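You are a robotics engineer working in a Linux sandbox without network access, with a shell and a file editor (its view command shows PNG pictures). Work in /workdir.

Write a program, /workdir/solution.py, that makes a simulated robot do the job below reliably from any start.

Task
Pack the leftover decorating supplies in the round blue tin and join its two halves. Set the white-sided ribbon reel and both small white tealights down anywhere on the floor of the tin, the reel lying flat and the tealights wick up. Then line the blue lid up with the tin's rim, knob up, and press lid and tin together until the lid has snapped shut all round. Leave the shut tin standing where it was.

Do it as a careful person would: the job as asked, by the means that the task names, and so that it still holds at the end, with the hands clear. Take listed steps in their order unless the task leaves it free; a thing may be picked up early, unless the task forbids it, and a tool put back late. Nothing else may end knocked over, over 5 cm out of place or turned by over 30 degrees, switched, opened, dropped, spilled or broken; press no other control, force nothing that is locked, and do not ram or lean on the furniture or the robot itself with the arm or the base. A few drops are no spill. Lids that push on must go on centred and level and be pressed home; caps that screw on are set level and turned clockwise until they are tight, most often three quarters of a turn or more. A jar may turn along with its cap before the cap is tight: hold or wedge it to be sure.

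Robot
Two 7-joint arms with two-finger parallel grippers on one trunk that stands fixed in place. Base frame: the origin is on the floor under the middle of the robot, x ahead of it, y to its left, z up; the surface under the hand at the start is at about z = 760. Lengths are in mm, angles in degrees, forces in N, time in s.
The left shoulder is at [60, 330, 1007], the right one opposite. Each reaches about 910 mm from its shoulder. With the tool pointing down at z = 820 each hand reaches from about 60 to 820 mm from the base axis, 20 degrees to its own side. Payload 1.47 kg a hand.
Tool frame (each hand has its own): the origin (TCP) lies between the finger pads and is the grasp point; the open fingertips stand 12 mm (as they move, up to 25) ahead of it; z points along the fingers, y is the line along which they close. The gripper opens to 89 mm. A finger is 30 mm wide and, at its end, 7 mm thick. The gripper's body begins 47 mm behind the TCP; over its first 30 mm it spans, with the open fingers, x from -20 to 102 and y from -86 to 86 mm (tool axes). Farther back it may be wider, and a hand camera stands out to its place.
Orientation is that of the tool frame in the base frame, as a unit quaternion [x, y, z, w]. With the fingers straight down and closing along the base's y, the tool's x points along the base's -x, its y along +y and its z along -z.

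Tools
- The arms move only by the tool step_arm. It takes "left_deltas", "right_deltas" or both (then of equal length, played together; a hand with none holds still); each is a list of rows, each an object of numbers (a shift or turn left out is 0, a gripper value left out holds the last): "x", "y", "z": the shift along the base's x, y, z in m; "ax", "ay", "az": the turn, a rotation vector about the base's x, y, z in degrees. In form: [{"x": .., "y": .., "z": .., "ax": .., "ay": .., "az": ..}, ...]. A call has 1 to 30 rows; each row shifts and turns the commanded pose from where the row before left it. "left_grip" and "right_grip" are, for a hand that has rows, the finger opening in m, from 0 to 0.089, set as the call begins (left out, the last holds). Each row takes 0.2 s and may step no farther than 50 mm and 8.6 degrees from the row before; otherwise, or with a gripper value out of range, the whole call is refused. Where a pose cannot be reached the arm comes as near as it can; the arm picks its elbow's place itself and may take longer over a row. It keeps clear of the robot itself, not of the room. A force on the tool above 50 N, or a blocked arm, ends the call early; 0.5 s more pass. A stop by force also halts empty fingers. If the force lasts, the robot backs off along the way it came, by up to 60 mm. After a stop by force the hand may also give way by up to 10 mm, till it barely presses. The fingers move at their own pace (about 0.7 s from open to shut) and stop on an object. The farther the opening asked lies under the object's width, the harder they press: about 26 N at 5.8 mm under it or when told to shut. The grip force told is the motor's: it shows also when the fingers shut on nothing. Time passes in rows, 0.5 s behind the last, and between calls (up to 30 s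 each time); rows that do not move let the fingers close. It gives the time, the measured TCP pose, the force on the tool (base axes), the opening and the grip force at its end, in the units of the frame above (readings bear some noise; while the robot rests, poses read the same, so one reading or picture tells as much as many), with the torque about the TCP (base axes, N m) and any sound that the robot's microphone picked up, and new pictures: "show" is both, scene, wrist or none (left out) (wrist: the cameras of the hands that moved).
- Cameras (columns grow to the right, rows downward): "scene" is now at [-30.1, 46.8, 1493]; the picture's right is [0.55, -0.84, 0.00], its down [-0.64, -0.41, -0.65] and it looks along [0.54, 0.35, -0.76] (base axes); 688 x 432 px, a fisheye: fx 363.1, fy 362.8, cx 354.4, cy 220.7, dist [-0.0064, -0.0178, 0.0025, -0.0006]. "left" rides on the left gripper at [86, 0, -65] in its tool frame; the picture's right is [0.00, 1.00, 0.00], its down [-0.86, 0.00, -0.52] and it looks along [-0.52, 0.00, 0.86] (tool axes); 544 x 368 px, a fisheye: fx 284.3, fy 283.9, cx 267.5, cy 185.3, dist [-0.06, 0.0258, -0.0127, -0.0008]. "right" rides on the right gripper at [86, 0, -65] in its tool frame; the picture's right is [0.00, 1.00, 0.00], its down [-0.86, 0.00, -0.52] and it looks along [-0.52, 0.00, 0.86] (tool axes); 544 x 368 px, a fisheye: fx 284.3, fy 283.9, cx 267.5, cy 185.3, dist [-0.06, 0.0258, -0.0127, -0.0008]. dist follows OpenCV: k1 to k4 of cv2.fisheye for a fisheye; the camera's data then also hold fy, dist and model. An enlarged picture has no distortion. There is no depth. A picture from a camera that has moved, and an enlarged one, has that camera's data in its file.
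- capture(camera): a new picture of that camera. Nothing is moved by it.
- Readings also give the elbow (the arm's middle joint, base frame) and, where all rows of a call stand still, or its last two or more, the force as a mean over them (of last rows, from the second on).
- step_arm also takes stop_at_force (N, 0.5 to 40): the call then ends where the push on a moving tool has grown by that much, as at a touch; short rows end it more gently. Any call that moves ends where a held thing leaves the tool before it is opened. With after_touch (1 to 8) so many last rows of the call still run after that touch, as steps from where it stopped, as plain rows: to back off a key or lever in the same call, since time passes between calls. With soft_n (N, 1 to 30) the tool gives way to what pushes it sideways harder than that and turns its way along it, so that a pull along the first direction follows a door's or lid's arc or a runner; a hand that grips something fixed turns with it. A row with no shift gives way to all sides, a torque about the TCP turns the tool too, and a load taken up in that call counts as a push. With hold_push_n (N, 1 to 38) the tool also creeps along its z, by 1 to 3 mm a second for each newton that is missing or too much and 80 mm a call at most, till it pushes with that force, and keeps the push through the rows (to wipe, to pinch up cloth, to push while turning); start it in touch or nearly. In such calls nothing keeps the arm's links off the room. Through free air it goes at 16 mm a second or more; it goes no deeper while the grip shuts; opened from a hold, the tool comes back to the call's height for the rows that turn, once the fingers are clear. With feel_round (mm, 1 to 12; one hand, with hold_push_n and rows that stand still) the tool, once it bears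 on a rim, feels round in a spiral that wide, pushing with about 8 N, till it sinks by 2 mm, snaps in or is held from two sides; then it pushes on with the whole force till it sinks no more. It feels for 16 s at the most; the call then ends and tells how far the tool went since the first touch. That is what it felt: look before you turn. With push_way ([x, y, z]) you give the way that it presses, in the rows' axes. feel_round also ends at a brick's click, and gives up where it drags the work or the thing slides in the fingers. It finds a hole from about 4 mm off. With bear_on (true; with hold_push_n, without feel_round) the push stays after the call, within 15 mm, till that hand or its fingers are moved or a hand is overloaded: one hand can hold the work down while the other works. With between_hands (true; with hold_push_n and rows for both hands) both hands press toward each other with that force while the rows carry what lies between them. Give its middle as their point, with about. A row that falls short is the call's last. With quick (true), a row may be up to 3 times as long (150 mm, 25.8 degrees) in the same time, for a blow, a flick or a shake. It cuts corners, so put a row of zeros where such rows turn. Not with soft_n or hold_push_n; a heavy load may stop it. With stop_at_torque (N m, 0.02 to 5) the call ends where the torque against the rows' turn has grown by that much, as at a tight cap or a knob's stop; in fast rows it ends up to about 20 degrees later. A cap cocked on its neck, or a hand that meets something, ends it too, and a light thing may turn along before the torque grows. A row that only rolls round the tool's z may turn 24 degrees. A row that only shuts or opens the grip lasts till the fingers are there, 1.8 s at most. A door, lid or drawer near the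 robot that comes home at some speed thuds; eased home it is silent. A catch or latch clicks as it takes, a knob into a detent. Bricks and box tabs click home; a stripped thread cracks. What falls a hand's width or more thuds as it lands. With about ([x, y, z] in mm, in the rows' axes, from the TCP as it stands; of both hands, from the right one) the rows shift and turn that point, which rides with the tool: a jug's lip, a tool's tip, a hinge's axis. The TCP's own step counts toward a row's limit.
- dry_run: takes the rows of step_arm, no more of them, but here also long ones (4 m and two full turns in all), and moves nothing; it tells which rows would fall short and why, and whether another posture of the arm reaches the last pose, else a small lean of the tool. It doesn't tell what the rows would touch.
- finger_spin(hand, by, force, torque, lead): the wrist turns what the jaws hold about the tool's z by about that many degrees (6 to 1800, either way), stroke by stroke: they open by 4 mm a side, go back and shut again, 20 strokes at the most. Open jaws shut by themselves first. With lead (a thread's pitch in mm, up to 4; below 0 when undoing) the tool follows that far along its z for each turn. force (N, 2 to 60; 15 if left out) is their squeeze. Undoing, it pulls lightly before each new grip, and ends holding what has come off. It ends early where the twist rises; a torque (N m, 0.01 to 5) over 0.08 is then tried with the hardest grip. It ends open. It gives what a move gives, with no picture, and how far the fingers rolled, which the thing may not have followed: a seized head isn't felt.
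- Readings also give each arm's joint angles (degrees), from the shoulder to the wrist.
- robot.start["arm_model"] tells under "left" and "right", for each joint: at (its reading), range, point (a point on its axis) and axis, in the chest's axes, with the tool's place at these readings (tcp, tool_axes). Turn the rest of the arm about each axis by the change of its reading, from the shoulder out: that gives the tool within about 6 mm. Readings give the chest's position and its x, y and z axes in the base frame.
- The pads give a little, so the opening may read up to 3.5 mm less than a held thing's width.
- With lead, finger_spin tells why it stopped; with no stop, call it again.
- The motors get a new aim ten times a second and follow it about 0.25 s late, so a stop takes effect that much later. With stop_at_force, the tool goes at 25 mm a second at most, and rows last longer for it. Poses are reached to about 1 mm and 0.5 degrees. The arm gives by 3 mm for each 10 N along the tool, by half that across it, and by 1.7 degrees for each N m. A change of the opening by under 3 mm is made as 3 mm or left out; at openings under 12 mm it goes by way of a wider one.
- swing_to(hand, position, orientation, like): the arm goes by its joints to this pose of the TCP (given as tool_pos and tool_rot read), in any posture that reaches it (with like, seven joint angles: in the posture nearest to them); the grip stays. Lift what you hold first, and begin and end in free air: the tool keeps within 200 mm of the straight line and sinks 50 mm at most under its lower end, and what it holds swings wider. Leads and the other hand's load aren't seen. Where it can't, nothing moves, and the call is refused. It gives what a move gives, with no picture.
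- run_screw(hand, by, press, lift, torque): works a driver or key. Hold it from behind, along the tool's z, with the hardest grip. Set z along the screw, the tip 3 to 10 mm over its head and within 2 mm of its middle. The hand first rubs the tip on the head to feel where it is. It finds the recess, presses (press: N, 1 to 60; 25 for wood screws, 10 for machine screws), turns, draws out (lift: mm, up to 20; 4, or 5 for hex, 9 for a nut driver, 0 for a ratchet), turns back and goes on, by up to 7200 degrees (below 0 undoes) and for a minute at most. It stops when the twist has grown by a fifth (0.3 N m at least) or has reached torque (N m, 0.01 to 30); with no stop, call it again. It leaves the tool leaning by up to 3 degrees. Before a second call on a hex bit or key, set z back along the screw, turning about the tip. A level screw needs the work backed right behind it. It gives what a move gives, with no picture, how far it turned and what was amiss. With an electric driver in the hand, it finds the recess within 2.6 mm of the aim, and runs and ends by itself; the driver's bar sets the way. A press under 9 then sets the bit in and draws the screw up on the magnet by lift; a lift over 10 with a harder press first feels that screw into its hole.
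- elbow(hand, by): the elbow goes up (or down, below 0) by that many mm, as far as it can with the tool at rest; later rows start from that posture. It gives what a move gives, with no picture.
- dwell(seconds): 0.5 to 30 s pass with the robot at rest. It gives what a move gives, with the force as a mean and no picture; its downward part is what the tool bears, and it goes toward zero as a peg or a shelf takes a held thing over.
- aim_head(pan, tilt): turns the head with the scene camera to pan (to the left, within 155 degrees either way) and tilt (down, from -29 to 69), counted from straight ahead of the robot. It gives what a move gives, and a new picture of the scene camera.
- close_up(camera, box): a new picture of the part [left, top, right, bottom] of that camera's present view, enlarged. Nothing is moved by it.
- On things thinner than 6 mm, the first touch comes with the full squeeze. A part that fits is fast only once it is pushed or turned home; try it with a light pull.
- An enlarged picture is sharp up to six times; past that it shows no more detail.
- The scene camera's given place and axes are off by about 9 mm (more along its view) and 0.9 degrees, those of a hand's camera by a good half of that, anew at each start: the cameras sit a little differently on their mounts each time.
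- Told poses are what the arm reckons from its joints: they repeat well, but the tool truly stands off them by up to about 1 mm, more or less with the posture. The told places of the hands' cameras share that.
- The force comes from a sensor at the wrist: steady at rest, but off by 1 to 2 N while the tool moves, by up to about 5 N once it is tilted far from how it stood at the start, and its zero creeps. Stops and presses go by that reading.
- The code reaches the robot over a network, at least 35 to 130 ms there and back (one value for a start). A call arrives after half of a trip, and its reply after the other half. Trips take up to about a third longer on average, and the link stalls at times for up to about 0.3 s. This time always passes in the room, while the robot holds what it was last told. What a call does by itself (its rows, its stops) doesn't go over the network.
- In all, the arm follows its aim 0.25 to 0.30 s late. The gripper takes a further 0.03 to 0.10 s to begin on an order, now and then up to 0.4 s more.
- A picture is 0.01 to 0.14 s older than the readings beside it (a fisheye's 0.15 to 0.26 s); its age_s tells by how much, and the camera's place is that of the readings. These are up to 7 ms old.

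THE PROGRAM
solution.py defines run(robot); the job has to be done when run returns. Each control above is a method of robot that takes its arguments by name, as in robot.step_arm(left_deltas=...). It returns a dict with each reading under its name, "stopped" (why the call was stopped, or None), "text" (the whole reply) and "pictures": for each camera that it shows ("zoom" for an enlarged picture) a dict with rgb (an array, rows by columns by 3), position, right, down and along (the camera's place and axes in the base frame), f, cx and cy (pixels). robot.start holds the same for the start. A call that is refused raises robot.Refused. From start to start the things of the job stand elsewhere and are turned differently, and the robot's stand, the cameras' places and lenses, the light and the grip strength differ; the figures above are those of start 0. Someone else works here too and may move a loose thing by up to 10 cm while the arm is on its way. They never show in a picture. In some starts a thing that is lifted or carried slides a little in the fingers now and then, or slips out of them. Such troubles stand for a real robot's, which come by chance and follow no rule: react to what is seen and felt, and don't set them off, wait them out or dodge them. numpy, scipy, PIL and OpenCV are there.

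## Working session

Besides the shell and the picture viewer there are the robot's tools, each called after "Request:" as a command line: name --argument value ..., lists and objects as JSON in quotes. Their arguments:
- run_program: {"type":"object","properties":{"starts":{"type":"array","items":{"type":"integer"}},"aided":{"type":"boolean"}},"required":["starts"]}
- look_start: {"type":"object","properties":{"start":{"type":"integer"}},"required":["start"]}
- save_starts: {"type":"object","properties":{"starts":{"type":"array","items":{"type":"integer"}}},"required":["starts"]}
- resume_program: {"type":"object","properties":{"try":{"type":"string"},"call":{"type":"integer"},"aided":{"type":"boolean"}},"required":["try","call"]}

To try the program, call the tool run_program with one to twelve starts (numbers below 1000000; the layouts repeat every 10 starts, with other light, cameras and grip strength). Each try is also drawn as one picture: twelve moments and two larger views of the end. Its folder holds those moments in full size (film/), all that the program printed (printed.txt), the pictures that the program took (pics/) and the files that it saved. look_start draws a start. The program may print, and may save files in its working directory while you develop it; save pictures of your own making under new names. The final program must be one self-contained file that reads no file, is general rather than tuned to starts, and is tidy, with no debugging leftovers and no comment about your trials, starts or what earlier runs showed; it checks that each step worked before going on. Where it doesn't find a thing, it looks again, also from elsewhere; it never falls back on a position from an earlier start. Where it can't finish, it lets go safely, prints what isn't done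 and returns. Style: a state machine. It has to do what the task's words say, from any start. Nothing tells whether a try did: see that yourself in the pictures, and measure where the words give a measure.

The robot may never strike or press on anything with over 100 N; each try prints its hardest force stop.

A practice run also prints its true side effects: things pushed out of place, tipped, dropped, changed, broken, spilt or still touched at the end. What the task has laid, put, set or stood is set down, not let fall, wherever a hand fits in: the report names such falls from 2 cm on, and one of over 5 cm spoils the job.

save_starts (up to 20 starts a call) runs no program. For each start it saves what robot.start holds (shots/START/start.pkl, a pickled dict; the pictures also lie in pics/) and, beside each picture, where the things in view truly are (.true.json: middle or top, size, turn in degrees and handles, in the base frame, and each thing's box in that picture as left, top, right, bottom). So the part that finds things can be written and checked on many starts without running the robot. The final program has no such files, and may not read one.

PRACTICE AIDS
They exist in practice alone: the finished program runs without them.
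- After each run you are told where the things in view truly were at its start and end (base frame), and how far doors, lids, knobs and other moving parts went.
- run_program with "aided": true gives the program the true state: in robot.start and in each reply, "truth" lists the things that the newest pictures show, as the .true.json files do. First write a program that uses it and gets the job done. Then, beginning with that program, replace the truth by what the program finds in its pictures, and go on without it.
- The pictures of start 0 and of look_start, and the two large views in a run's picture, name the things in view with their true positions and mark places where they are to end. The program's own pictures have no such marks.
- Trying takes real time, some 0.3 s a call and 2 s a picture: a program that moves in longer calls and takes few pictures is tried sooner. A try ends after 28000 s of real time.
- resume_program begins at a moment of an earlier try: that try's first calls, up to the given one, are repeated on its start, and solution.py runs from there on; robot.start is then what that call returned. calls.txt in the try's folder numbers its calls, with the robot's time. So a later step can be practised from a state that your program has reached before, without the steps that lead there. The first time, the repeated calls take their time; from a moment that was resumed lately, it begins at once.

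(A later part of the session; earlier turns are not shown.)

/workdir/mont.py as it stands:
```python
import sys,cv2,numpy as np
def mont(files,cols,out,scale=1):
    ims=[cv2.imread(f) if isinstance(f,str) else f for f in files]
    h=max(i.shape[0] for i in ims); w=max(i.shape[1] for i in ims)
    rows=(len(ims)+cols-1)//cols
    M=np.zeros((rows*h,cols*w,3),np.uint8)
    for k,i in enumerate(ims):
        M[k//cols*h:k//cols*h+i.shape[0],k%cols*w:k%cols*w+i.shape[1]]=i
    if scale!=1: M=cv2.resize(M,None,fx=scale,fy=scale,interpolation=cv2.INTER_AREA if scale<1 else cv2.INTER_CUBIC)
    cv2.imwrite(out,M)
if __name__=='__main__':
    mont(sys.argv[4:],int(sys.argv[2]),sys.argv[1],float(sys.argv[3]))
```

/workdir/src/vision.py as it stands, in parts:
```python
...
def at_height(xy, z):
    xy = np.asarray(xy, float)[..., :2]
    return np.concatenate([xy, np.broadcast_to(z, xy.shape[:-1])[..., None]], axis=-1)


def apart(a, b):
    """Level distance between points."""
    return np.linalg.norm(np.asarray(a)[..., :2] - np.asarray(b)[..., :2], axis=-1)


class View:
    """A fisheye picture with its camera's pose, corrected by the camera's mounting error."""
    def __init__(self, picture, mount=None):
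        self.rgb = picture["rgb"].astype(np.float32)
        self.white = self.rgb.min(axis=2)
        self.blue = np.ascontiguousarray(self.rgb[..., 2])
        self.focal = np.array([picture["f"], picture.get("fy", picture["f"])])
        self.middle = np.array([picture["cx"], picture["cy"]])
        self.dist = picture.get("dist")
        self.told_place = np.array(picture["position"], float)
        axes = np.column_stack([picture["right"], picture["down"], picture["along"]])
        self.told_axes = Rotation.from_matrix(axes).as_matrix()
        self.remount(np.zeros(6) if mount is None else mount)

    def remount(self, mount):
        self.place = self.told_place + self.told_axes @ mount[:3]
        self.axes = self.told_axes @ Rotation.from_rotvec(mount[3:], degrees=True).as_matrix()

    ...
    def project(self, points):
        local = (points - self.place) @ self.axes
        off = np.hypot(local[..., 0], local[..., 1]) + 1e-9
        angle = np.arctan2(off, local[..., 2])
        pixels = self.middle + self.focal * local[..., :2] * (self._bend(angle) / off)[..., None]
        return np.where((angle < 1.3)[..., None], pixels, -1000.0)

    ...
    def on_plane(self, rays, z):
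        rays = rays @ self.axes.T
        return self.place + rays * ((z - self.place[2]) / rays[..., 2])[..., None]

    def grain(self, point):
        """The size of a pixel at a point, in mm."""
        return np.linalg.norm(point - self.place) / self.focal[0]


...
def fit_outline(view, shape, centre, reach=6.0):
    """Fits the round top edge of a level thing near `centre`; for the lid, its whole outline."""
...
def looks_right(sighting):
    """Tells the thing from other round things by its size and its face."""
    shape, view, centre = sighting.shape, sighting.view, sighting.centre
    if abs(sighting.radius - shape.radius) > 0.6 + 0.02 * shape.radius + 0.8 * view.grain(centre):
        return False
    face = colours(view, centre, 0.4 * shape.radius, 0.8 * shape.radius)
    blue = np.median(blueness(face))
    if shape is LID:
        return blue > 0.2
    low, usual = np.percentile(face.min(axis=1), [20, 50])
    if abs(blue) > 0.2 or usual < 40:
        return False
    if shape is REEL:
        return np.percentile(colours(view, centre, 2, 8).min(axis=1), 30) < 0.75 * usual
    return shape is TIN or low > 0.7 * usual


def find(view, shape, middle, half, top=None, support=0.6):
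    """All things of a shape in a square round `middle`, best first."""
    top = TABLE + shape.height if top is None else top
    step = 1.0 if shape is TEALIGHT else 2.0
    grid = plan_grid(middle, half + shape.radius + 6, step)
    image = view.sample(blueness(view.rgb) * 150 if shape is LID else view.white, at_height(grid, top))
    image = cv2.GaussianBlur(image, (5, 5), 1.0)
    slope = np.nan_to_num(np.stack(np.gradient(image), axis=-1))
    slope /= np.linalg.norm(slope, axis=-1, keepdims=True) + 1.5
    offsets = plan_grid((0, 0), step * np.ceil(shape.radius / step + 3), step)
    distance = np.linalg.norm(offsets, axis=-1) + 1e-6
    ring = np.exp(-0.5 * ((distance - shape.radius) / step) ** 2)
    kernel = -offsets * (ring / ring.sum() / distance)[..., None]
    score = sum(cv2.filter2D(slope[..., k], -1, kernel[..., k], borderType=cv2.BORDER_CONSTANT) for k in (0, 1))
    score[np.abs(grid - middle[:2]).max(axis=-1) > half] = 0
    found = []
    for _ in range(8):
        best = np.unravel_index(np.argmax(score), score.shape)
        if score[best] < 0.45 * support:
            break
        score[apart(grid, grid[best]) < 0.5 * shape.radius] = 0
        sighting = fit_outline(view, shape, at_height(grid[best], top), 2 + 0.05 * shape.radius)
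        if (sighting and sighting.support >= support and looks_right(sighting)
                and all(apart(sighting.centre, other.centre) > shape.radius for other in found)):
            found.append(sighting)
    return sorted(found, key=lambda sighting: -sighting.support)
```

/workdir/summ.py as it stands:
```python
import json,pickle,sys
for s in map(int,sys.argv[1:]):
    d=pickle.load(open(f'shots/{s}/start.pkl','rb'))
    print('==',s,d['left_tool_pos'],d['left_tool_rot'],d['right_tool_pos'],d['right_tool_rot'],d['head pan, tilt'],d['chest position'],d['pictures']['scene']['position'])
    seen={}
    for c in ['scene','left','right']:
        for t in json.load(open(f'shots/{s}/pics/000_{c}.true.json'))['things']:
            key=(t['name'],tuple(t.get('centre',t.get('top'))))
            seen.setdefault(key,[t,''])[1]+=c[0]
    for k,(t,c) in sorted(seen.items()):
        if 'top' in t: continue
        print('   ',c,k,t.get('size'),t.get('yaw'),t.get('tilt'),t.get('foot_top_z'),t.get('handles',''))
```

View /workdir/start0/pics/000_scene.png

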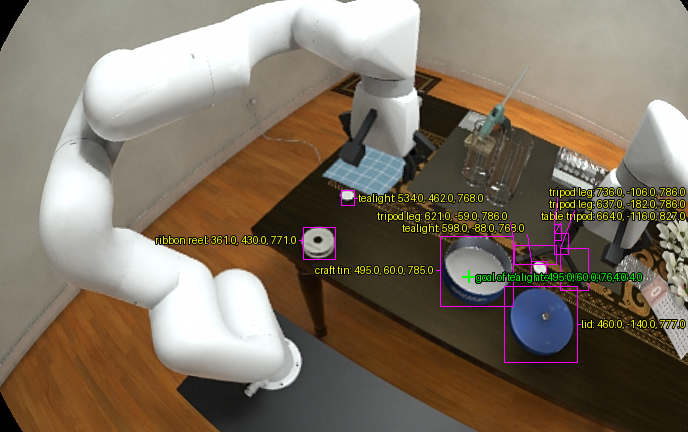

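```bash
cd /workdir && python summ.py 1 2 3 4 5 6 7 8 9 | grep -v "tripod leg" | cut -c1-110; python - <<'E'
import pickle
d=pickle.load(open('runs/008_start0/data.pkl','rb'))
for x in d: print(x['tag'],x['hand'],x['pos'],end=' | ')
print(d[0]['truth'] if not isinstance(d[0]['truth'],dict) else d[0]['truth'].keys())
E
```

```text
== 1 [465.2, 374.7, 1052.4] [0.0, 1.0, 0.0, 0.0] [447.0, -120.0, 1021.7] [0.0, 1.0, 0.0, 0.0] [-3.2, 54.3] [0.
    slr ('craft tin', (456.0, 97.0, 785.0)) [166.0, 166.0, 50.0] 1.0 0 [760.0, 810.0] 
    slr ('lid', (460.0, -140.0, 777.0)) [172.0, 172.0, 34.0] -90.0 0 [760.0, 794.0] [[460.0, -140.0, 789.0]]
    slr ('polishing cloth', (678.0, 483.0, 761.0)) None None None None 
    slr ('ribbon reel', (332.0, 281.0, 771.0)) [80.0, 80.0, 22.0] -90.0 0 [760.0, 782.0] 
    slr ('table tripod', (664.0, -116.0, 827.0)) [34.0, 34.0, 58.0] 8.0 0 [798.0, 856.0] 
    slr ('tall vase', (794.0, 97.0, 873.0)) [84.0, 84.0, 225.0] -90.0 0 [761.0, 986.0] 
    slr ('tealight', (516.0, 331.0, 768.0)) [38.0, 38.0, 17.0] -102.0 0 [760.0, 777.0] 
    slr ('tealight', (585.0, -82.0, 768.0)) [38.0, 38.0, 17.0] 106.0 0 [760.0, 777.0] 
== 2 [404.0, 225.9, 1082.1] [-0.001, 1.0, 0.001, 0.0] [381.5, -88.3, 1056.9] [0.0, 1.0, 0.0, 0.0] [20.9, 68.8]
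    slr ('craft tin', (494.0, 95.0, 785.0)) [166.0, 166.0, 50.0] -111.0 0 [760.0, 810.0] 
    slr ('lid', (510.0, -140.0, 777.0)) [172.0, 172.0, 34.0] -90.0 0 [760.0, 794.0] [[510.0, -140.0, 789.0]]
    slr ('ribbon reel', (539.0, 423.0, 771.0)) [80.0, 80.0, 22.0] -90.0 0 [760.0, 782.0] 
    slr ('table tripod', (714.0, -116.0, 827.0)) [34.0, 34.0, 58.0] 8.0 0 [798.0, 856.0] 
    slr ('tealight', (456.0, 243.0, 768.0)) [38.0, 38.0, 17.0] 81.0 0 [760.0, 777.0] 
    slr ('tealight', (649.0, -117.0, 768.0)) [38.0, 38.0, 17.0] -101.0 0 [760.0, 777.0] 
== 3 [365.0, 140.4, 1093.5] [0.001, 1.0, 0.0, 0.0] [420.0, -194.9, 1086.7] [0.001, 1.0, 0.0, 0.001] [17.1, 49.
    slr ('craft tin', (540.0, -20.0, 785.0)) [166.0, 166.0, 50.0] -90.0 0 [760.0, 810.0] 
    slr ('lid', (510.0, -240.0, 777.0)) [172.0, 172.0, 34.0] -90.0 0 [760.0, 794.0] [[510.0, -240.0, 789.0]]
    slr ('ribbon reel', (402.0, 129.0, 771.0)) [80.0, 80.0, 22.0] 175.0 0 [760.0, 782.0] 
    slr ('table tripod', (714.0, -216.0, 827.0)) [34.0, 34.0, 58.0] 8.0 0 [798.0, 856.0] 
    slr ('tealight', (601.0, 122.0, 768.0)) [38.0, 38.0, 17.0] -94.0 0 [760.0, 777.0] 
    slr ('tealight', (682.0, -61.0, 768.0)) [38.0, 38.0, 17.0] -7.0 0 [760.0, 777.0] 
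== 4 [388.3, 252.9, 1084.2] [0.0, 1.0, 0.0, 0.0] [558.4, -224.9, 993.5] [0.0, 1.0, 0.0, 0.0] [32.9, 39.4] [0.1
    slr ('craft tin', (563.0, 24.0, 785.0)) [166.0, 166.0, 50.0] 63.0 0 [760.0, 810.0] 
    slr ('lid', (560.0, -190.0, 777.0)) [172.0, 172.0, 34.0] -90.0 0 [760.0, 794.0] [[560.0, -190.0, 789.0]]
    slr ('ribbon reel', (441.0, 322.0, 771.0)) [80.0, 80.0, 22.0] 176.0 0 [760.0, 782.0] 
    slr ('table tripod', (764.0, -166.0, 827.0)) [34.0, 34.0, 58.0] 8.0 0 [798.0, 856.0] 
    slr ('tealight', (600.0, 249.0, 768.0)) [38.0, 38.0, 17.0] 177.0 0 [760.0, 777.0] 
    slr ('tealight', (728.0, 36.0, 768.0)) [38.0, 38.0, 17.0] -86.0 0 [760.0, 777.0] 
== 5 [429.2, 173.4, 1035.5] [0.0, 1.0, 0.0, 0.0] [442.0, -138.3, 1046.9] [0.0, 1.0, 0.0, 0.0] [-14.2, 43.6] [-
    slr ('craft tin', (449.0, -17.0, 785.0)) [166.0, 166.0, 50.0] 37.0 0 [760.0, 810.0] 
    slr ('lid', (510.0, -240.0, 777.0)) [172.0, 172.0, 34.0] -90.0 0 [760.0, 794.0] [[510.0, -240.0, 789.0]]
    slr ('ribbon reel', (496.0, 182.0, 771.0)) [80.0, 80.0, 22.0] 92.0 0 [760.0, 782.0] 
    slr ('table tripod', (714.0, -216.0, 827.0)) [34.0, 34.0, 58.0] 8.0 0 [798.0, 856.0] 
    slr ('tealight', (372.0, 259.0, 768.0)) [38.0, 38.0, 17.0] 13.0 0 [760.0, 777.0] 
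    slr ('tealight', (636.0, 69.0, 768.0)) [38.0, 38.0, 17.0] -10.0 0 [760.0, 777.0] 
== 6 [417.7, 198.7, 1073.7] [0.001, 1.0, 0.001, -0.001] [414.7, -205.7, 1092.0] [0.0, 1.0, 0.0, 0.0] [6.1, 43.
    slr ('craft tin', (462.0, -18.0, 785.0)) [166.0, 166.0, 50.0] 36.0 0 [760.0, 810.0] 
    slr ('lid', (510.0, -240.0, 777.0)) [172.0, 172.0, 34.0] -90.0 0 [760.0, 794.0] [[510.0, -240.0, 789.0]]
    slr ('ribbon reel', (466.0, 245.0, 771.0)) [80.0, 80.0, 22.0] -90.0 0 [760.0, 782.0] 
    slr ('table tripod', (714.0, -216.0, 827.0)) [34.0, 34.0, 58.0] 8.0 0 [798.0, 856.0] 
    slr ('tealight', (571.0, 232.0, 768.0)) [38.0, 38.0, 17.0] -15.0 0 [760.0, 777.0] 
    slr ('tealight', (645.0, -249.0, 768.0)) [38.0, 38.0, 17.0] -164.0 0 [760.0, 777.0] 
== 7 [398.3, 235.8, 1037.4] [0.0, 1.0, 0.0, 0.0] [379.1, -97.5, 1078.3] [0.0, 1.0, 0.0, 0.0] [-7.4, 56.1] [0.3
    slr ('craft tin', (508.0, 22.0, 785.0)) [166.0, 166.0, 50.0] 2.0 0 [760.0, 810.0] 
    slr ('lid', (510.0, -190.0, 777.0)) [172.0, 172.0, 34.0] -90.0 0 [760.0, 794.0] [[510.0, -190.0, 789.0]]
    slr ('ribbon reel', (485.0, 347.0, 771.0)) [80.0, 80.0, 22.0] -173.0 0 [760.0, 782.0] 
    slr ('table tripod', (714.0, -166.0, 827.0)) [34.0, 34.0, 58.0] 8.0 0 [798.0, 856.0] 
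    slr ('tealight', (599.0, 220.0, 768.0)) [38.0, 38.0, 17.0] -88.0 0 [760.0, 777.0] 
    slr ('tealight', (670.0, -50.0, 768.0)) [38.0, 38.0, 17.0] -90.0 0 [760.0, 777.0] 
== 8 [432.8, 165.7, 1066.2] [-0.001, 1.0, -0.002, 0.0] [370.1, -128.4, 1086.1] [0.001, 1.0, 0.0, 0.0] [-7.0, 3
    slr ('craft tin', (486.0, 11.0, 785.0)) [166.0, 166.0, 50.0] -89.0 0 [760.0, 810.0] 
    slr ('lid', (560.0, -240.0, 777.0)) [172.0, 172.0, 34.0] -90.0 0 [760.0, 794.0] [[560.0, -240.0, 789.0]]
    slr ('ribbon reel', (500.0, 359.0, 771.0)) [80.0, 80.0, 22.0] -87.0 0 [760.0, 782.0] 
    slr ('tealight', (546.0, 259.0, 768.0)) [38.0, 38.0, 17.0] 81.0 0 [760.0, 777.0] 
    slr ('tealight', (700.0, -269.0, 768.0)) [38.0, 38.0, 17.0] -91.0 0 [760.0, 777.0] 
== 9 [419.5, 194.4, 1012.3] [-0.001, 1.0, -0.001, -0.001] [430.8, -170.2, 1058.8] [0.001, 1.0, 0.0, 0.001] [-3
    slr ('craft tin', (412.0, -18.0, 785.0)) [166.0, 166.0, 50.0] 106.0 0 [760.0, 810.0] 
    slr ('lid', (460.0, -240.0, 777.0)) [172.0, 172.0, 34.0] -90.0 0 [760.0, 794.0] [[460.0, -240.0, 789.0]]
    slr ('polishing cloth', (678.0, 383.0, 761.0)) None None None None 
    slr ('ribbon reel', (359.0, 168.0, 771.0)) [80.0, 80.0, 22.0] 91.0 0 [760.0, 782.0] 
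    slr ('table tripod', (664.0, -216.0, 827.0)) [34.0, 34.0, 58.0] 8.0 0 [798.0, 856.0] 
    slr ('tealight', (475.0, 298.0, 768.0)) [38.0, 38.0, 17.0] 169.0 0 [760.0, 777.0] 
    slr ('tealight', (599.0, 79.0, 768.0)) [38.0, 38.0, 17.0] 12.0 0 [760.0, 777.0] 
cal left [495.3  60.5 999.6] | cal left [494.5  59.8 869.6] | cal left [495.5  59.9 940.6] | cal left [494.4  59.9 870.1] | cal left [495.3  59.8 999.5] | cal left [494.9  59.8 869.8] | scan534_462 left [552.6 468.  929.7] | scan534_462 left [502.3 499.8 930.1] | scan534_462 left [476.5 445.9 930.2] | scan534_462 left [526.6 413.7 929. ] | reel left [361.  429.8 940.5] | reel left [361.  430.3 850.3] | cal right [ 496.3   60.1 1000.7] | cal right [494.9  59.4 869.7] | cal right [494.6  60.2 939.9] | cal right [495.3  60.2 870.5] | cal right [ 494.8   60.5 1000.1] | cal right [494.5  59.2 870.3] | scan598_-88 right [616.4 -79.5 928.9] | scan598_-88 right [561.3 -55.3 930.8] | scan598_-88 right [ 542.9 -112.4  929.5] | scan598_-88 right [ 598.4 -137.1  929.8] | lid right [ 459.7 -140.1  940.5] | lid right [ 460.4 -140.2  850. ] | tinlow right [495.3  59.4 843.8] | [{'name': 'ribbon reel', 'centre': [361.0, 430.0, 771.0], 'size': [80.0, 80.0, 22.0], 'yaw': 94.0, 'tilt': 0, 'foot_top_z': [760.0, 782.0]}, {'name': 'craft tin', 'top': [495.0, 60.0, 764.0], 'size': [120.0, 120.0], 'yaw': -82.0}, {'name': 'tealight', 'centre': [534.0, 462.0, 768.0], 'size': [38.0, 38.0, 17.0], 'yaw': -170.0, 'tilt': 0, 'foot_top_z': [760.0, 777.0]}, {'name': 'tealight', 'centre': [598.0, -88.0, 768.0], 'size': [38.0, 38.0, 17.0], 'yaw': -87.0, 'tilt': 0, 'foot_top_z': [760.0, 777.0]}, {'name': 'craft tin', 'centre': [495.0, 60.0, 785.0], 'size': [166.0, 166.0, 50.0], 'yaw': -82.0, 'tilt': 0, 'foot_top_z': [760.0, 810.0]}, {'name': 'tripod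 leg', 'centre': [621.0, -59.0, 786.0], 'moves': 'turns', 'axis': [-0.79, -0.61, 0.0], 'pivot': [657.0, -106.0, 810.0], 'now': -0.0, 'shut_open': [0.0, 62.0]}, {'name': 'lid', 'centre': [460.0, -140.0, 777.0], 'size': [172.0, 172.0, 34.0], 'yaw': -90.0, 'tilt': 0, 'foot_top_z': [760.0, 794.0], 'handles': [[460.0, -140.0, 789.0]]}, {'name': 'table tripod', 'centre': [664.0, -116.0, 827.0], 'size': [34.0, 34.0, 58.0], 'yaw': 8.0, 'tilt': 0, 'foot_top_z': [798.0, 856.0]}, {'name': 'tall vase', 'centre': [794.0, 98.0, 873.0], 'size': [84.0, 84.0, 225.0], 'yaw': -90.0, 'tilt': 0, 'foot_top_z': [761.0, 986.0]}, {'name': 'tripod leg', 'centre': [637.0, -182.0, 786.0], 'moves': 'turns', 'axis': [0.92, -0.38, 0.0], 'pivot': [660.0, -127.0, 810.0], 'now': -0.0, 'shut_open': [0.0, 62.0]}, {'name': 'tripod leg', 'centre': [736.0, -106.0, 786.0], 'moves': 'turns', 'axis': [-0.13, 0.99, 0.0], 'pivot': [676.0, -114.0, 810.0], 'now': -0.0, 'shut_open': [0.0, 62.0]}, {'name': 'medium vase', 'centre': [828.0, 188.0, 856.0], 'size': [84.0, 84.0, 190.0], 'yaw': -90.0, 'tilt': 0, 'foot_top_z': [761.0, 951.0]}, {'name': 'border sticker pack', 'centre': [681.0, -559.0, 765.0], 'size': [250.0, 125.0, 2.0], 'yaw': -126.0, 'tilt': 1, 'foot_top_z': [762.0, 768.0]}]
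```

```bash
cd /workdir && python - <<'E'
import pickle,cv2
from mont import mont
d=pickle.load(open('runs/008_start0/data.pkl','rb'))
ims=[x['pic']['rgb'][...,::-1] for x in d]
mont([ims[i] for i in (12,13,18,19,20,21,22,23,24)],3,'v/a.png',1)
E
```

```text
(no output)
```

View /workdir/v/a.png

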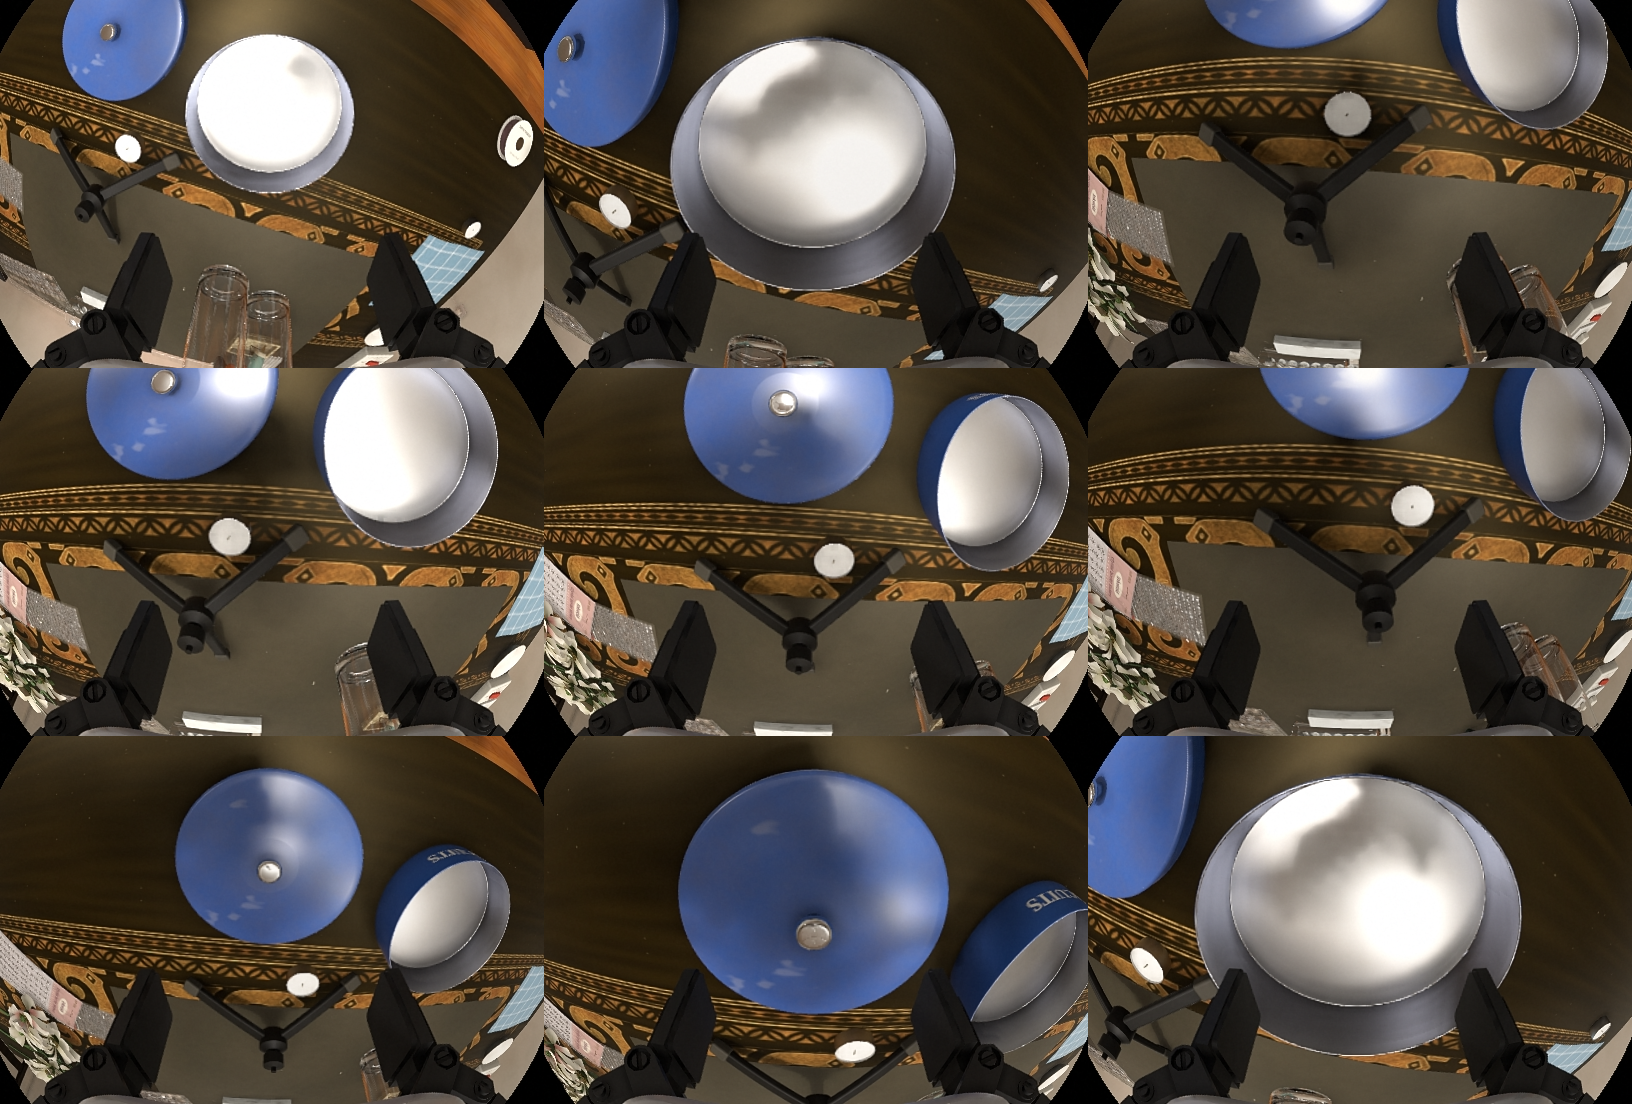

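```bash
cd /workdir && cat > ev2.py <<'E'
import sys,pickle,json,time,numpy as np
sys.path.insert(0,'src'); from vision import *
N={'ribbon reel':REEL,'craft tin':TIN,'lid':LID,'tealight':TEALIGHT}
def truths(x): return [(N[t['name']],np.array(t['centre'][:2])) for t in x['truth'] if t['name'] in N and 'centre' in t]
def bundle(groups,free_r=True):
    views=list({id(s.view):s.view for g in groups for s in g}.values())
    x0=np.concatenate([np.zeros(6)]+[[*np.mean([s.centre[:2] for s in g],axis=0),g[0].shape.radius] for g in groups])
    gr=[[s.view.grain(s.centre) for s in g] for g in groups]
    def res(x):
        for v in views: v.remount(x[:6])
        out=[x[:3]/5*0.3,x[3:6]/0.5*0.3]
        for k,g in enumerate(groups):
            c=x[6+3*k:9+3*k]
            for s,q in zip(g,gr[k]):
                out.append((apart(s.view.on_plane(s.rays,s.heights),c)-c[2])/q)
            out.append([(c[2]-g[0].shape.radius)*0.3])
        return np.concatenate(out)
    r=least_squares(res,x0,loss='soft_l1',f_scale=0.3)
    f=res(r.x)
    return r.x,np.std(f)
if __name__=='__main__':
  for st in (0,2,3,4,5,6,7,8,9):
    d=pickle.load(open(f'runs/008_start{st}/data.pkl','rb'))
    for h in ('left','right'):
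        X=[x for x in d if x['hand']==h and x['tag']=='cal']
        tin=[c for s,c in truths(X[0]) if s is TIN][0]
        V=[View(x['pic']) for x in X]
        S=[(find(v,TIN,tin,30) or [None])[0] for v in V]
        for name,idx in (('all',range(6)),('3',(0,3,5)),('4',(0,1,3,5))):
            g=[S[i] for i in idx if S[i]]
            x,sd=bundle([g])
            print(st,h[0],name,len(g),x[:3].round(1),x[3:6].round(2),'err',(x[6:8]-tin).round(2),'r',x[8].round(2),'sd',sd.round(2))
E
python ev2.py
```

```text
0 l all 2 [ 1.9 -0.8 15.8] [-0.12  0.28  0.11] err [ 0.47 -0.28] r 81.0 sd 0.27
0 l 3 1 [ 0.  -2.8  6.8] [ 0.28 -0.13 -0.08] err [-6.54 -3.04] r 82.9 sd 0.26
0 l 4 1 [ 0.  -2.8  6.7] [ 0.28 -0.13 -0.08] err [-6.54 -3.04] r 82.92 sd 0.25
0 r all 3 [-1.2  3.3 -3.6] [-0.14  0.13  0.36] err [ 0.18 -1.32] r 83.25 sd 0.35
0 r 3 1 [-0.   0.5 -0.9] [ 0.5  -0.04 -0.03] err [-5.07 -3.66] r 81.52 sd 0.25
0 r 4 1 [-0.   0.5 -0.9] [ 0.5  -0.04 -0.03] err [-5.09 -3.67] r 81.5 sd 0.26
2 l all 2 [ 5.3 -3.5 14.1] [-0.18 -0.34 -0.27] err [-0.3   0.29] r 80.91 sd 0.31
2 l 3 1 [-0.  -2.5  5.7] [ 0.5  -0.49 -0.23] err [-5.62 -5.09] r 82.91 sd 0.25
2 l 4 1 [-0.  -2.5  5.6] [ 0.49 -0.49 -0.23] err [-5.6  -5.08] r 82.94 sd 0.25
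2 r all 2 [-2.6  1.6  7.2] [ 0.09 -0.11 -0.04] err [-0.64 -1.01] r 79.07 sd 0.29
2 r 3 1 [-0.   0.9 -1.6] [ 0.68 -0.05 -0.03] err [-7.32 -0.71] r 80.96 sd 0.28
2 r 4 1 [-0.   1.  -1.8] [ 0.68 -0.05 -0.03] err [-7.25 -0.67] r 81.02 sd 0.27
3 l all 3 [-2.4  1.9 -6. ] [-0.3   0.41  0.08] err [-0.06 -0.09] r 83.09 sd 0.29
3 l 3 1 [ 0.   1.  -1.6] [-0.1  -0.33 -0.18] err [-1.54 -1.49] r 81.58 sd 0.24
3 l 4 1 [-0.   0.9 -1.6] [-0.1  -0.33 -0.18] err [-1.56 -1.49] r 81.55 sd 0.24
numpy/_core/fromnumeric.py:3860: RuntimeWarning: Mean of empty slice.
  return _methods._mean(a, axis=axis, dtype=dtype,
numpy/_core/_methods.py:144: RuntimeWarning: invalid value encountered in scalar divide
  ret = ret.dtype.type(ret / rcount)
Traceback (most recent call last):
  File "/workdir/ev2.py", line 31, in <module>
    x,sd=bundle([g])
         ~~~~~~^^^^^
  File "/workdir/ev2.py", line 7, in bundle
    x0=np.concatenate([np.zeros(6)]+[[*np.mean([s.centre[:2] for s in g],axis=0),g[0].shape.radius] for g in groups])
                                     ^^^^^^^^^^^^^^^^^^^^^^^^^^^^^^^^^^^^^^^^^^^^^^^^^^^^^^^^^^^^^^
TypeError: Value after * must be an iterable, not numpy.float64
```

```bash
cd /workdir && cat > dbg.py <<'E'
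import sys,pickle,json,time,numpy as np,cv2
sys.path.insert(0,'src'); from vision import *
from mont import mont
def draw(s,scale=2,im=None):
    v=s.view
    if im is None: im=cv2.resize(v.rgb[...,::-1].astype(np.uint8),None,fx=scale,fy=scale,interpolation=cv2.INTER_CUBIC)
    P=v.project(v.on_plane(s.rays,s.heights))
    for p in P: cv2.circle(im,tuple(((p+.5)*scale*16-8).astype(int)),16,(0,0,255),-1,cv2.LINE_AA,4)
    return im
E
cat > t.py <<'E'
from dbg import *
from ev2 import truths
d=pickle.load(open('runs/008_start0/data.pkl','rb'))
ims=[]
for x in d:
    if x['tag']=='cal' and x['hand']=='left':
        v=View(x['pic']); tin=[c for s,c in truths(x) if s is TIN][0]
        F=find(v,TIN,tin,30)
        s=fit_outline(v,TIN,at_height(tin,810.),10)
        print(len(F),s.centre.round(1),round(s.radius,1),s.support,looks_right(s))
        ims.append(draw(s,1))
mont(ims,3,'v/a.png')
E
python t.py
```

```text
1 [491.2  57.  810. ] 85.5 0.9916666666666667 True
0 [494.   57.2 810. ] 88.5 0.9333333333333333 False
0 [495.1  55.8 810. ] 86.5 0.975 False
0 [497.8  57.9 810. ] 88.1 0.775 False
1 [500.4  58.7 810. ] 85.6 0.9833333333333333 True
0 [496.9  62.4 810. ] 88.5 0.925 False
```

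View /workdir/v/a.png

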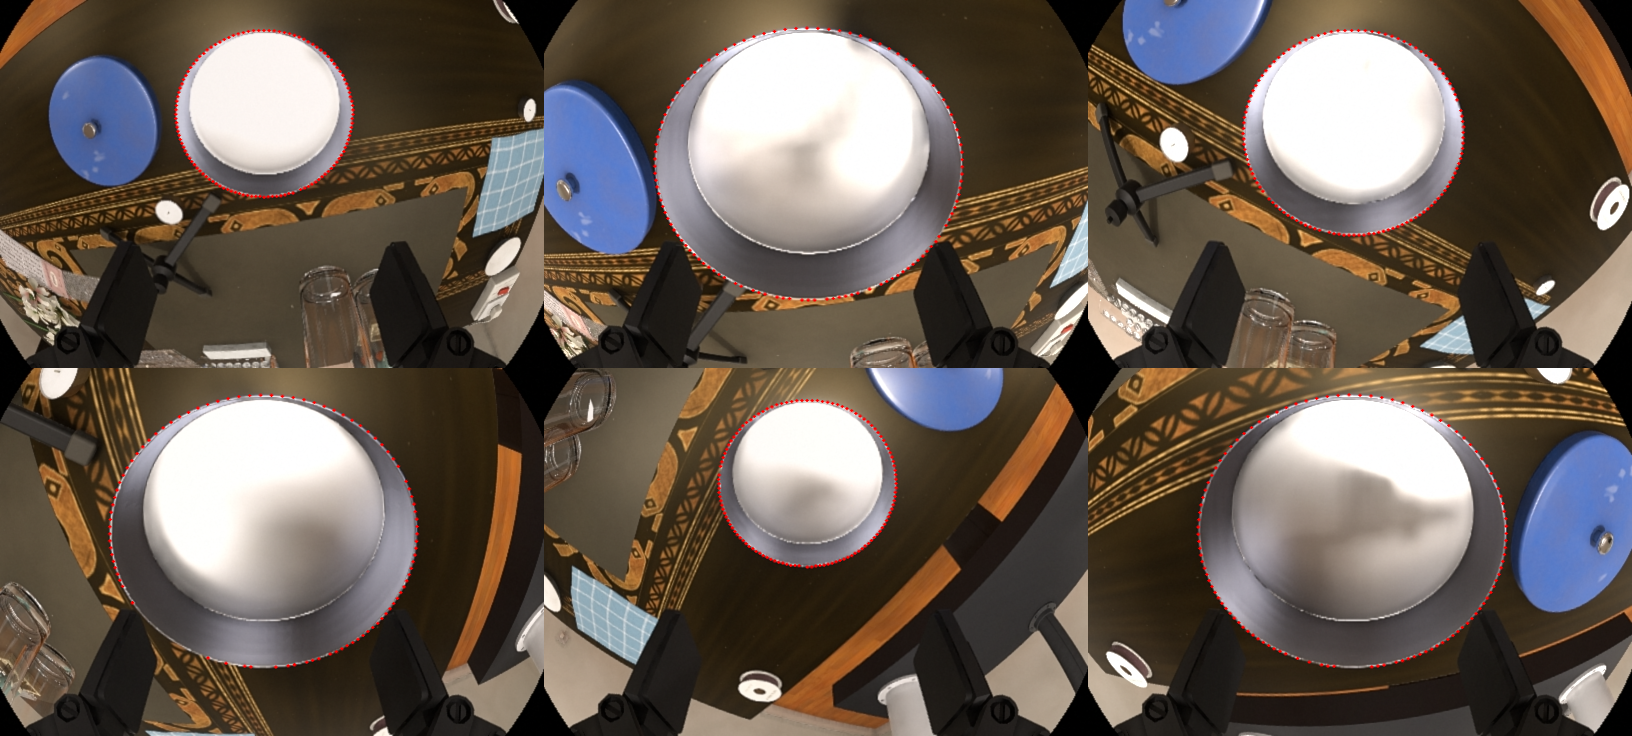

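```bash
cd /workdir && python - <<'E'
s=open('src/vision.py').read()
s=s.replace("""        self.remount(np.zeros(6) if mount is None else mount)
""","""        self.doubt = 18.0 if mount is None else 2.0
        self.remount(np.zeros(6) if mount is None else mount)
""")
s=s.replace("""    if abs(sighting.radius - shape.radius) > 0.6 + 0.02 * shape.radius + 0.8 * view.grain(centre):
""","""    leeway = 0.6 + 0.8 * view.grain(centre) + shape.radius * view.doubt / (view.place[2] - centre[2])
    if abs(sighting.radius - shape.radius) > leeway:
""")
s=s.replace("2 + 0.05 * shape.radius)","2 + 0.1 * shape.radius)")
open('src/vision.py','w').write(s)
E
python ev2.py
```

```text
0 l all 4 [-2.3  1.9  9.3] [ 0.14  1.63 -1.65] err [ 0.54 -0.29] r 83.23 sd 0.33
0 l 3 2 [1.3 1.7 9.1] [0.08 0.33 0.15] err [ 0.31 -0.54] r 83.14 sd 0.25
0 l 4 2 [1.3 1.7 9.1] [0.08 0.33 0.15] err [ 0.31 -0.54] r 83.14 sd 0.25
0 r all 6 [ 7.2  3.5 -2.9] [-0.11 -2.7   4.75] err [ 0.15 -1.07] r 83.01 sd 0.38
0 r 3 3 [ 2.1  2.7 -2.5] [-0.24 -0.9   1.91] err [ 0.25 -1.03] r 82.76 sd 0.32
0 r 4 4 [ 2.5  3.1 -2.5] [-0.14 -1.07  2.21] err [ 0.13 -1.05] r 82.76 sd 0.35
2 l all 5 [ 4.3 -2.5  7.5] [-0.26 -0.37  0.73] err [-0.11  0.1 ] r 82.97 sd 0.59
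2 l 3 2 [ 3.2 -2.2  8.1] [-0.22  0.05 -0.02] err [-0.13  0.24] r 82.76 sd 0.3
2 l 4 3 [ 3.  -3.3  7.9] [-0.52 -0.08  0.43] err [ 0.29 -0.09] r 82.77 sd 0.65
2 r all 6 [-3.1  2.3 -5.6] [-0.32  0.12 -0.72] err [-0.86 -0.96] r 82.81 sd 0.37
2 r 3 3 [-1.7  2.3 -5.8] [-0.32 -0.32 -0.04] err [-0.77 -1.01] r 82.93 sd 0.31
2 r 4 4 [-2.6  2.5 -5.8] [-0.27 -0.08 -0.26] err [-0.88 -0.95] r 82.92 sd 0.33
3 l all 6 [ 1.3  1.1 -5.5] [-0.44 -0.69  1.6 ] err [-0.12  0.19] r 82.89 sd 0.43
3 l 3 3 [-1.6  1.9 -5.6] [-0.24  0.25  0.37] err [-0.17  0.39] r 82.92 sd 0.4
3 l 4 4 [-1.6  1.5 -5.5] [-0.32  0.28  0.12] err [-0.13  0.26] r 82.86 sd 0.44
3 r all 3 [  1.    3.8 -13.7] [ 0.26 -0.49 -0.25] err [ 0.8  -0.72] r 82.59 sd 0.29
3 r 3 1 [-0.   1.5 -2.7] [ 0.59 -0.5  -0.24] err [-0.54 -2.16] r 79.09 sd 0.26
3 r 4 1 [-0.   1.3 -2.3] [ 0.6  -0.5  -0.24] err [-0.65 -2.21] r 78.97 sd 0.27
4 l all 6 [-11.   -0.3   3.9] [-0.49  2.77 -3.88] err [0.66 0.08] r 83.05 sd 0.45
4 l 3 3 [-3.8 -0.8  3. ] [-0.48  0.25  0.18] err [ 0.5  -0.08] r 83.21 sd 0.39
4 l 4 4 [-6.1 -0.5  3.6] [-0.44  1.04 -1.02] err [0.58 0.02] r 83.04 sd 0.49
4 r all 4 [0.2 0.2 9.3] [-0.52  0.17 -0.75] err [0.25 0.24] r 83.6 sd 0.36
4 r 3 2 [0.9 1.7 9.6] [-0.16 -0.11 -0.1 ] err [-0.21  0.12] r 83.47 sd 0.31
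4 r 4 2 [0.9 1.7 9.6] [-0.16 -0.11 -0.1 ] err [-0.21  0.12] r 83.47 sd 0.31
5 l all 3 [ -3.4   4.6 -13.3] [-0.02 -0.84 -0.04] err [-0.06 -0.11] r 82.44 sd 0.36
5 l 3 1 [-0.   1.5 -2.6] [ 1.31 -0.84 -0.3 ] err [-6.33  5.47] r 78.16 sd 0.28
5 l 4 1 [-0.   1.3 -2.3] [ 1.32 -0.84 -0.31] err [-6.47  5.49] r 78.04 sd 0.29
5 r all 6 [5.2 2.8 0.9] [ 0.07 -1.08  3.15] err [ 1.02 -1.44] r 82.91 sd 0.44
5 r 3 3 [4.9 3.5 0.9] [ 0.24 -0.93  2.8 ] err [ 0.9  -1.63] r 82.99 sd 0.37
5 r 4 4 [1.7 2.9 0.7] [0.14 0.13 1.31] err [ 0.99 -1.42] r 82.98 sd 0.46
6 l all 6 [ 1.4  6.3 -4.2] [-0.38 -0.09  0.72] err [-1.4   0.43] r 82.86 sd 0.39
6 l 3 3 [ 0.8  6.3 -3.8] [-0.36  0.16  0.02] err [-1.5   0.36] r 82.67 sd 0.35
6 l 4 4 [ 1.7  6.3 -3.8] [-0.37 -0.17  0.65] err [-1.41  0.37] r 82.65 sd 0.38
6 r all 6 [ 5.5 -1.8 -9.8] [-0.34 -1.66  2.64] err [-0.48  0.51] r 83.01 sd 0.4
6 r 3 3 [ 0.5 -1.6 -9.4] [-0.29 -0.07  0.19] err [-0.61  0.52] r 82.82 sd 0.37
6 r 4 4 [ 2.4 -1.9 -9.4] [-0.35 -0.66  1.14] err [-0.49  0.56] r 82.78 sd 0.38
7 l all 6 [-5.2 -0.5  0.8] [ 0.07  0.01 -0.01] err [0.61 0.38] r 83.21 sd 0.32
7 l 3 3 [-4.8 -0.4  0.6] [ 0.08 -0.1   0.09] err [0.53 0.33] r 83.25 sd 0.29
7 l 4 4 [-5.8 -0.4  1. ] [ 0.1   0.18 -0.21] err [0.61 0.4 ] r 83.15 sd 0.34
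7 r all 5 [ 6.9 -2.4 -8.7] [-0.74 -3.49  5.89] err [0.97 0.65] r 82.9 sd 0.45
7 r 3 2 [-4.  -0.7 -8.7] [-0.37 -0.05  0.  ] err [0.64 0.12] r 82.85 sd 0.28
7 r 4 3 [-4.3 -2.6 -8.5] [-0.78  0.16 -0.13] err [0.85 0.83] r 82.75 sd 0.35
8 l all 6 [-12.5   0.8   1.5] [-0.06  2.81 -5.5 ] err [ 0.86 -0.45] r 82.81 sd 0.42
8 l 3 3 [-3.8  0.3  0.9] [ 0.02 -0.22 -0.12] err [ 0.89 -0.37] r 82.89 sd 0.35
8 l 4 4 [-3.9  0.4  0.9] [ 0.04 -0.19 -0.27] err [ 0.87 -0.37] r 82.9 sd 0.36
8 r all 3 [-3.4  3.4 12.6] [ 0.02  0.65 -0.37] err [-0.4  -1.03] r 83.48 sd 0.3
8 r 3 1 [-0.  -3.   8.3] [ 0.65 -0.24 -0.13] err [-10.53  -5.16] r 83.19 sd 0.19
8 r 4 1 [-0.  -3.   8.3] [ 0.65 -0.24 -0.13] err [-10.53  -5.16] r 83.2 sd 0.19
9 l all 6 [ 0.9 -2.7 -4.2] [-0.31 -0.09  0.4 ] err [-0.87 -0.63] r 83.06 sd 0.44
9 l 3 3 [-0.1 -2.4 -3.8] [-0.21  0.22  0.06] err [-0.83 -0.62] r 82.8 sd 0.4
9 l 4 4 [-0.  -2.3 -3.9] [-0.2   0.21  0.04] err [-0.87 -0.54] r 82.89 sd 0.41
9 r all 6 [-0.7  0.1 -5.5] [ 0.07  1.16 -1.51] err [-0.81 -0.56] r 83.15 sd 0.42
9 r 3 3 [ 3.6 -0.  -5.4] [ 0.   -0.19  0.42] err [-0.63 -0.68] r 83.16 sd 0.33
9 r 4 4 [ 3.8  0.3 -5.4] [ 0.07 -0.31  0.75] err [-0.76 -0.62] r 83.14 sd 0.39
```

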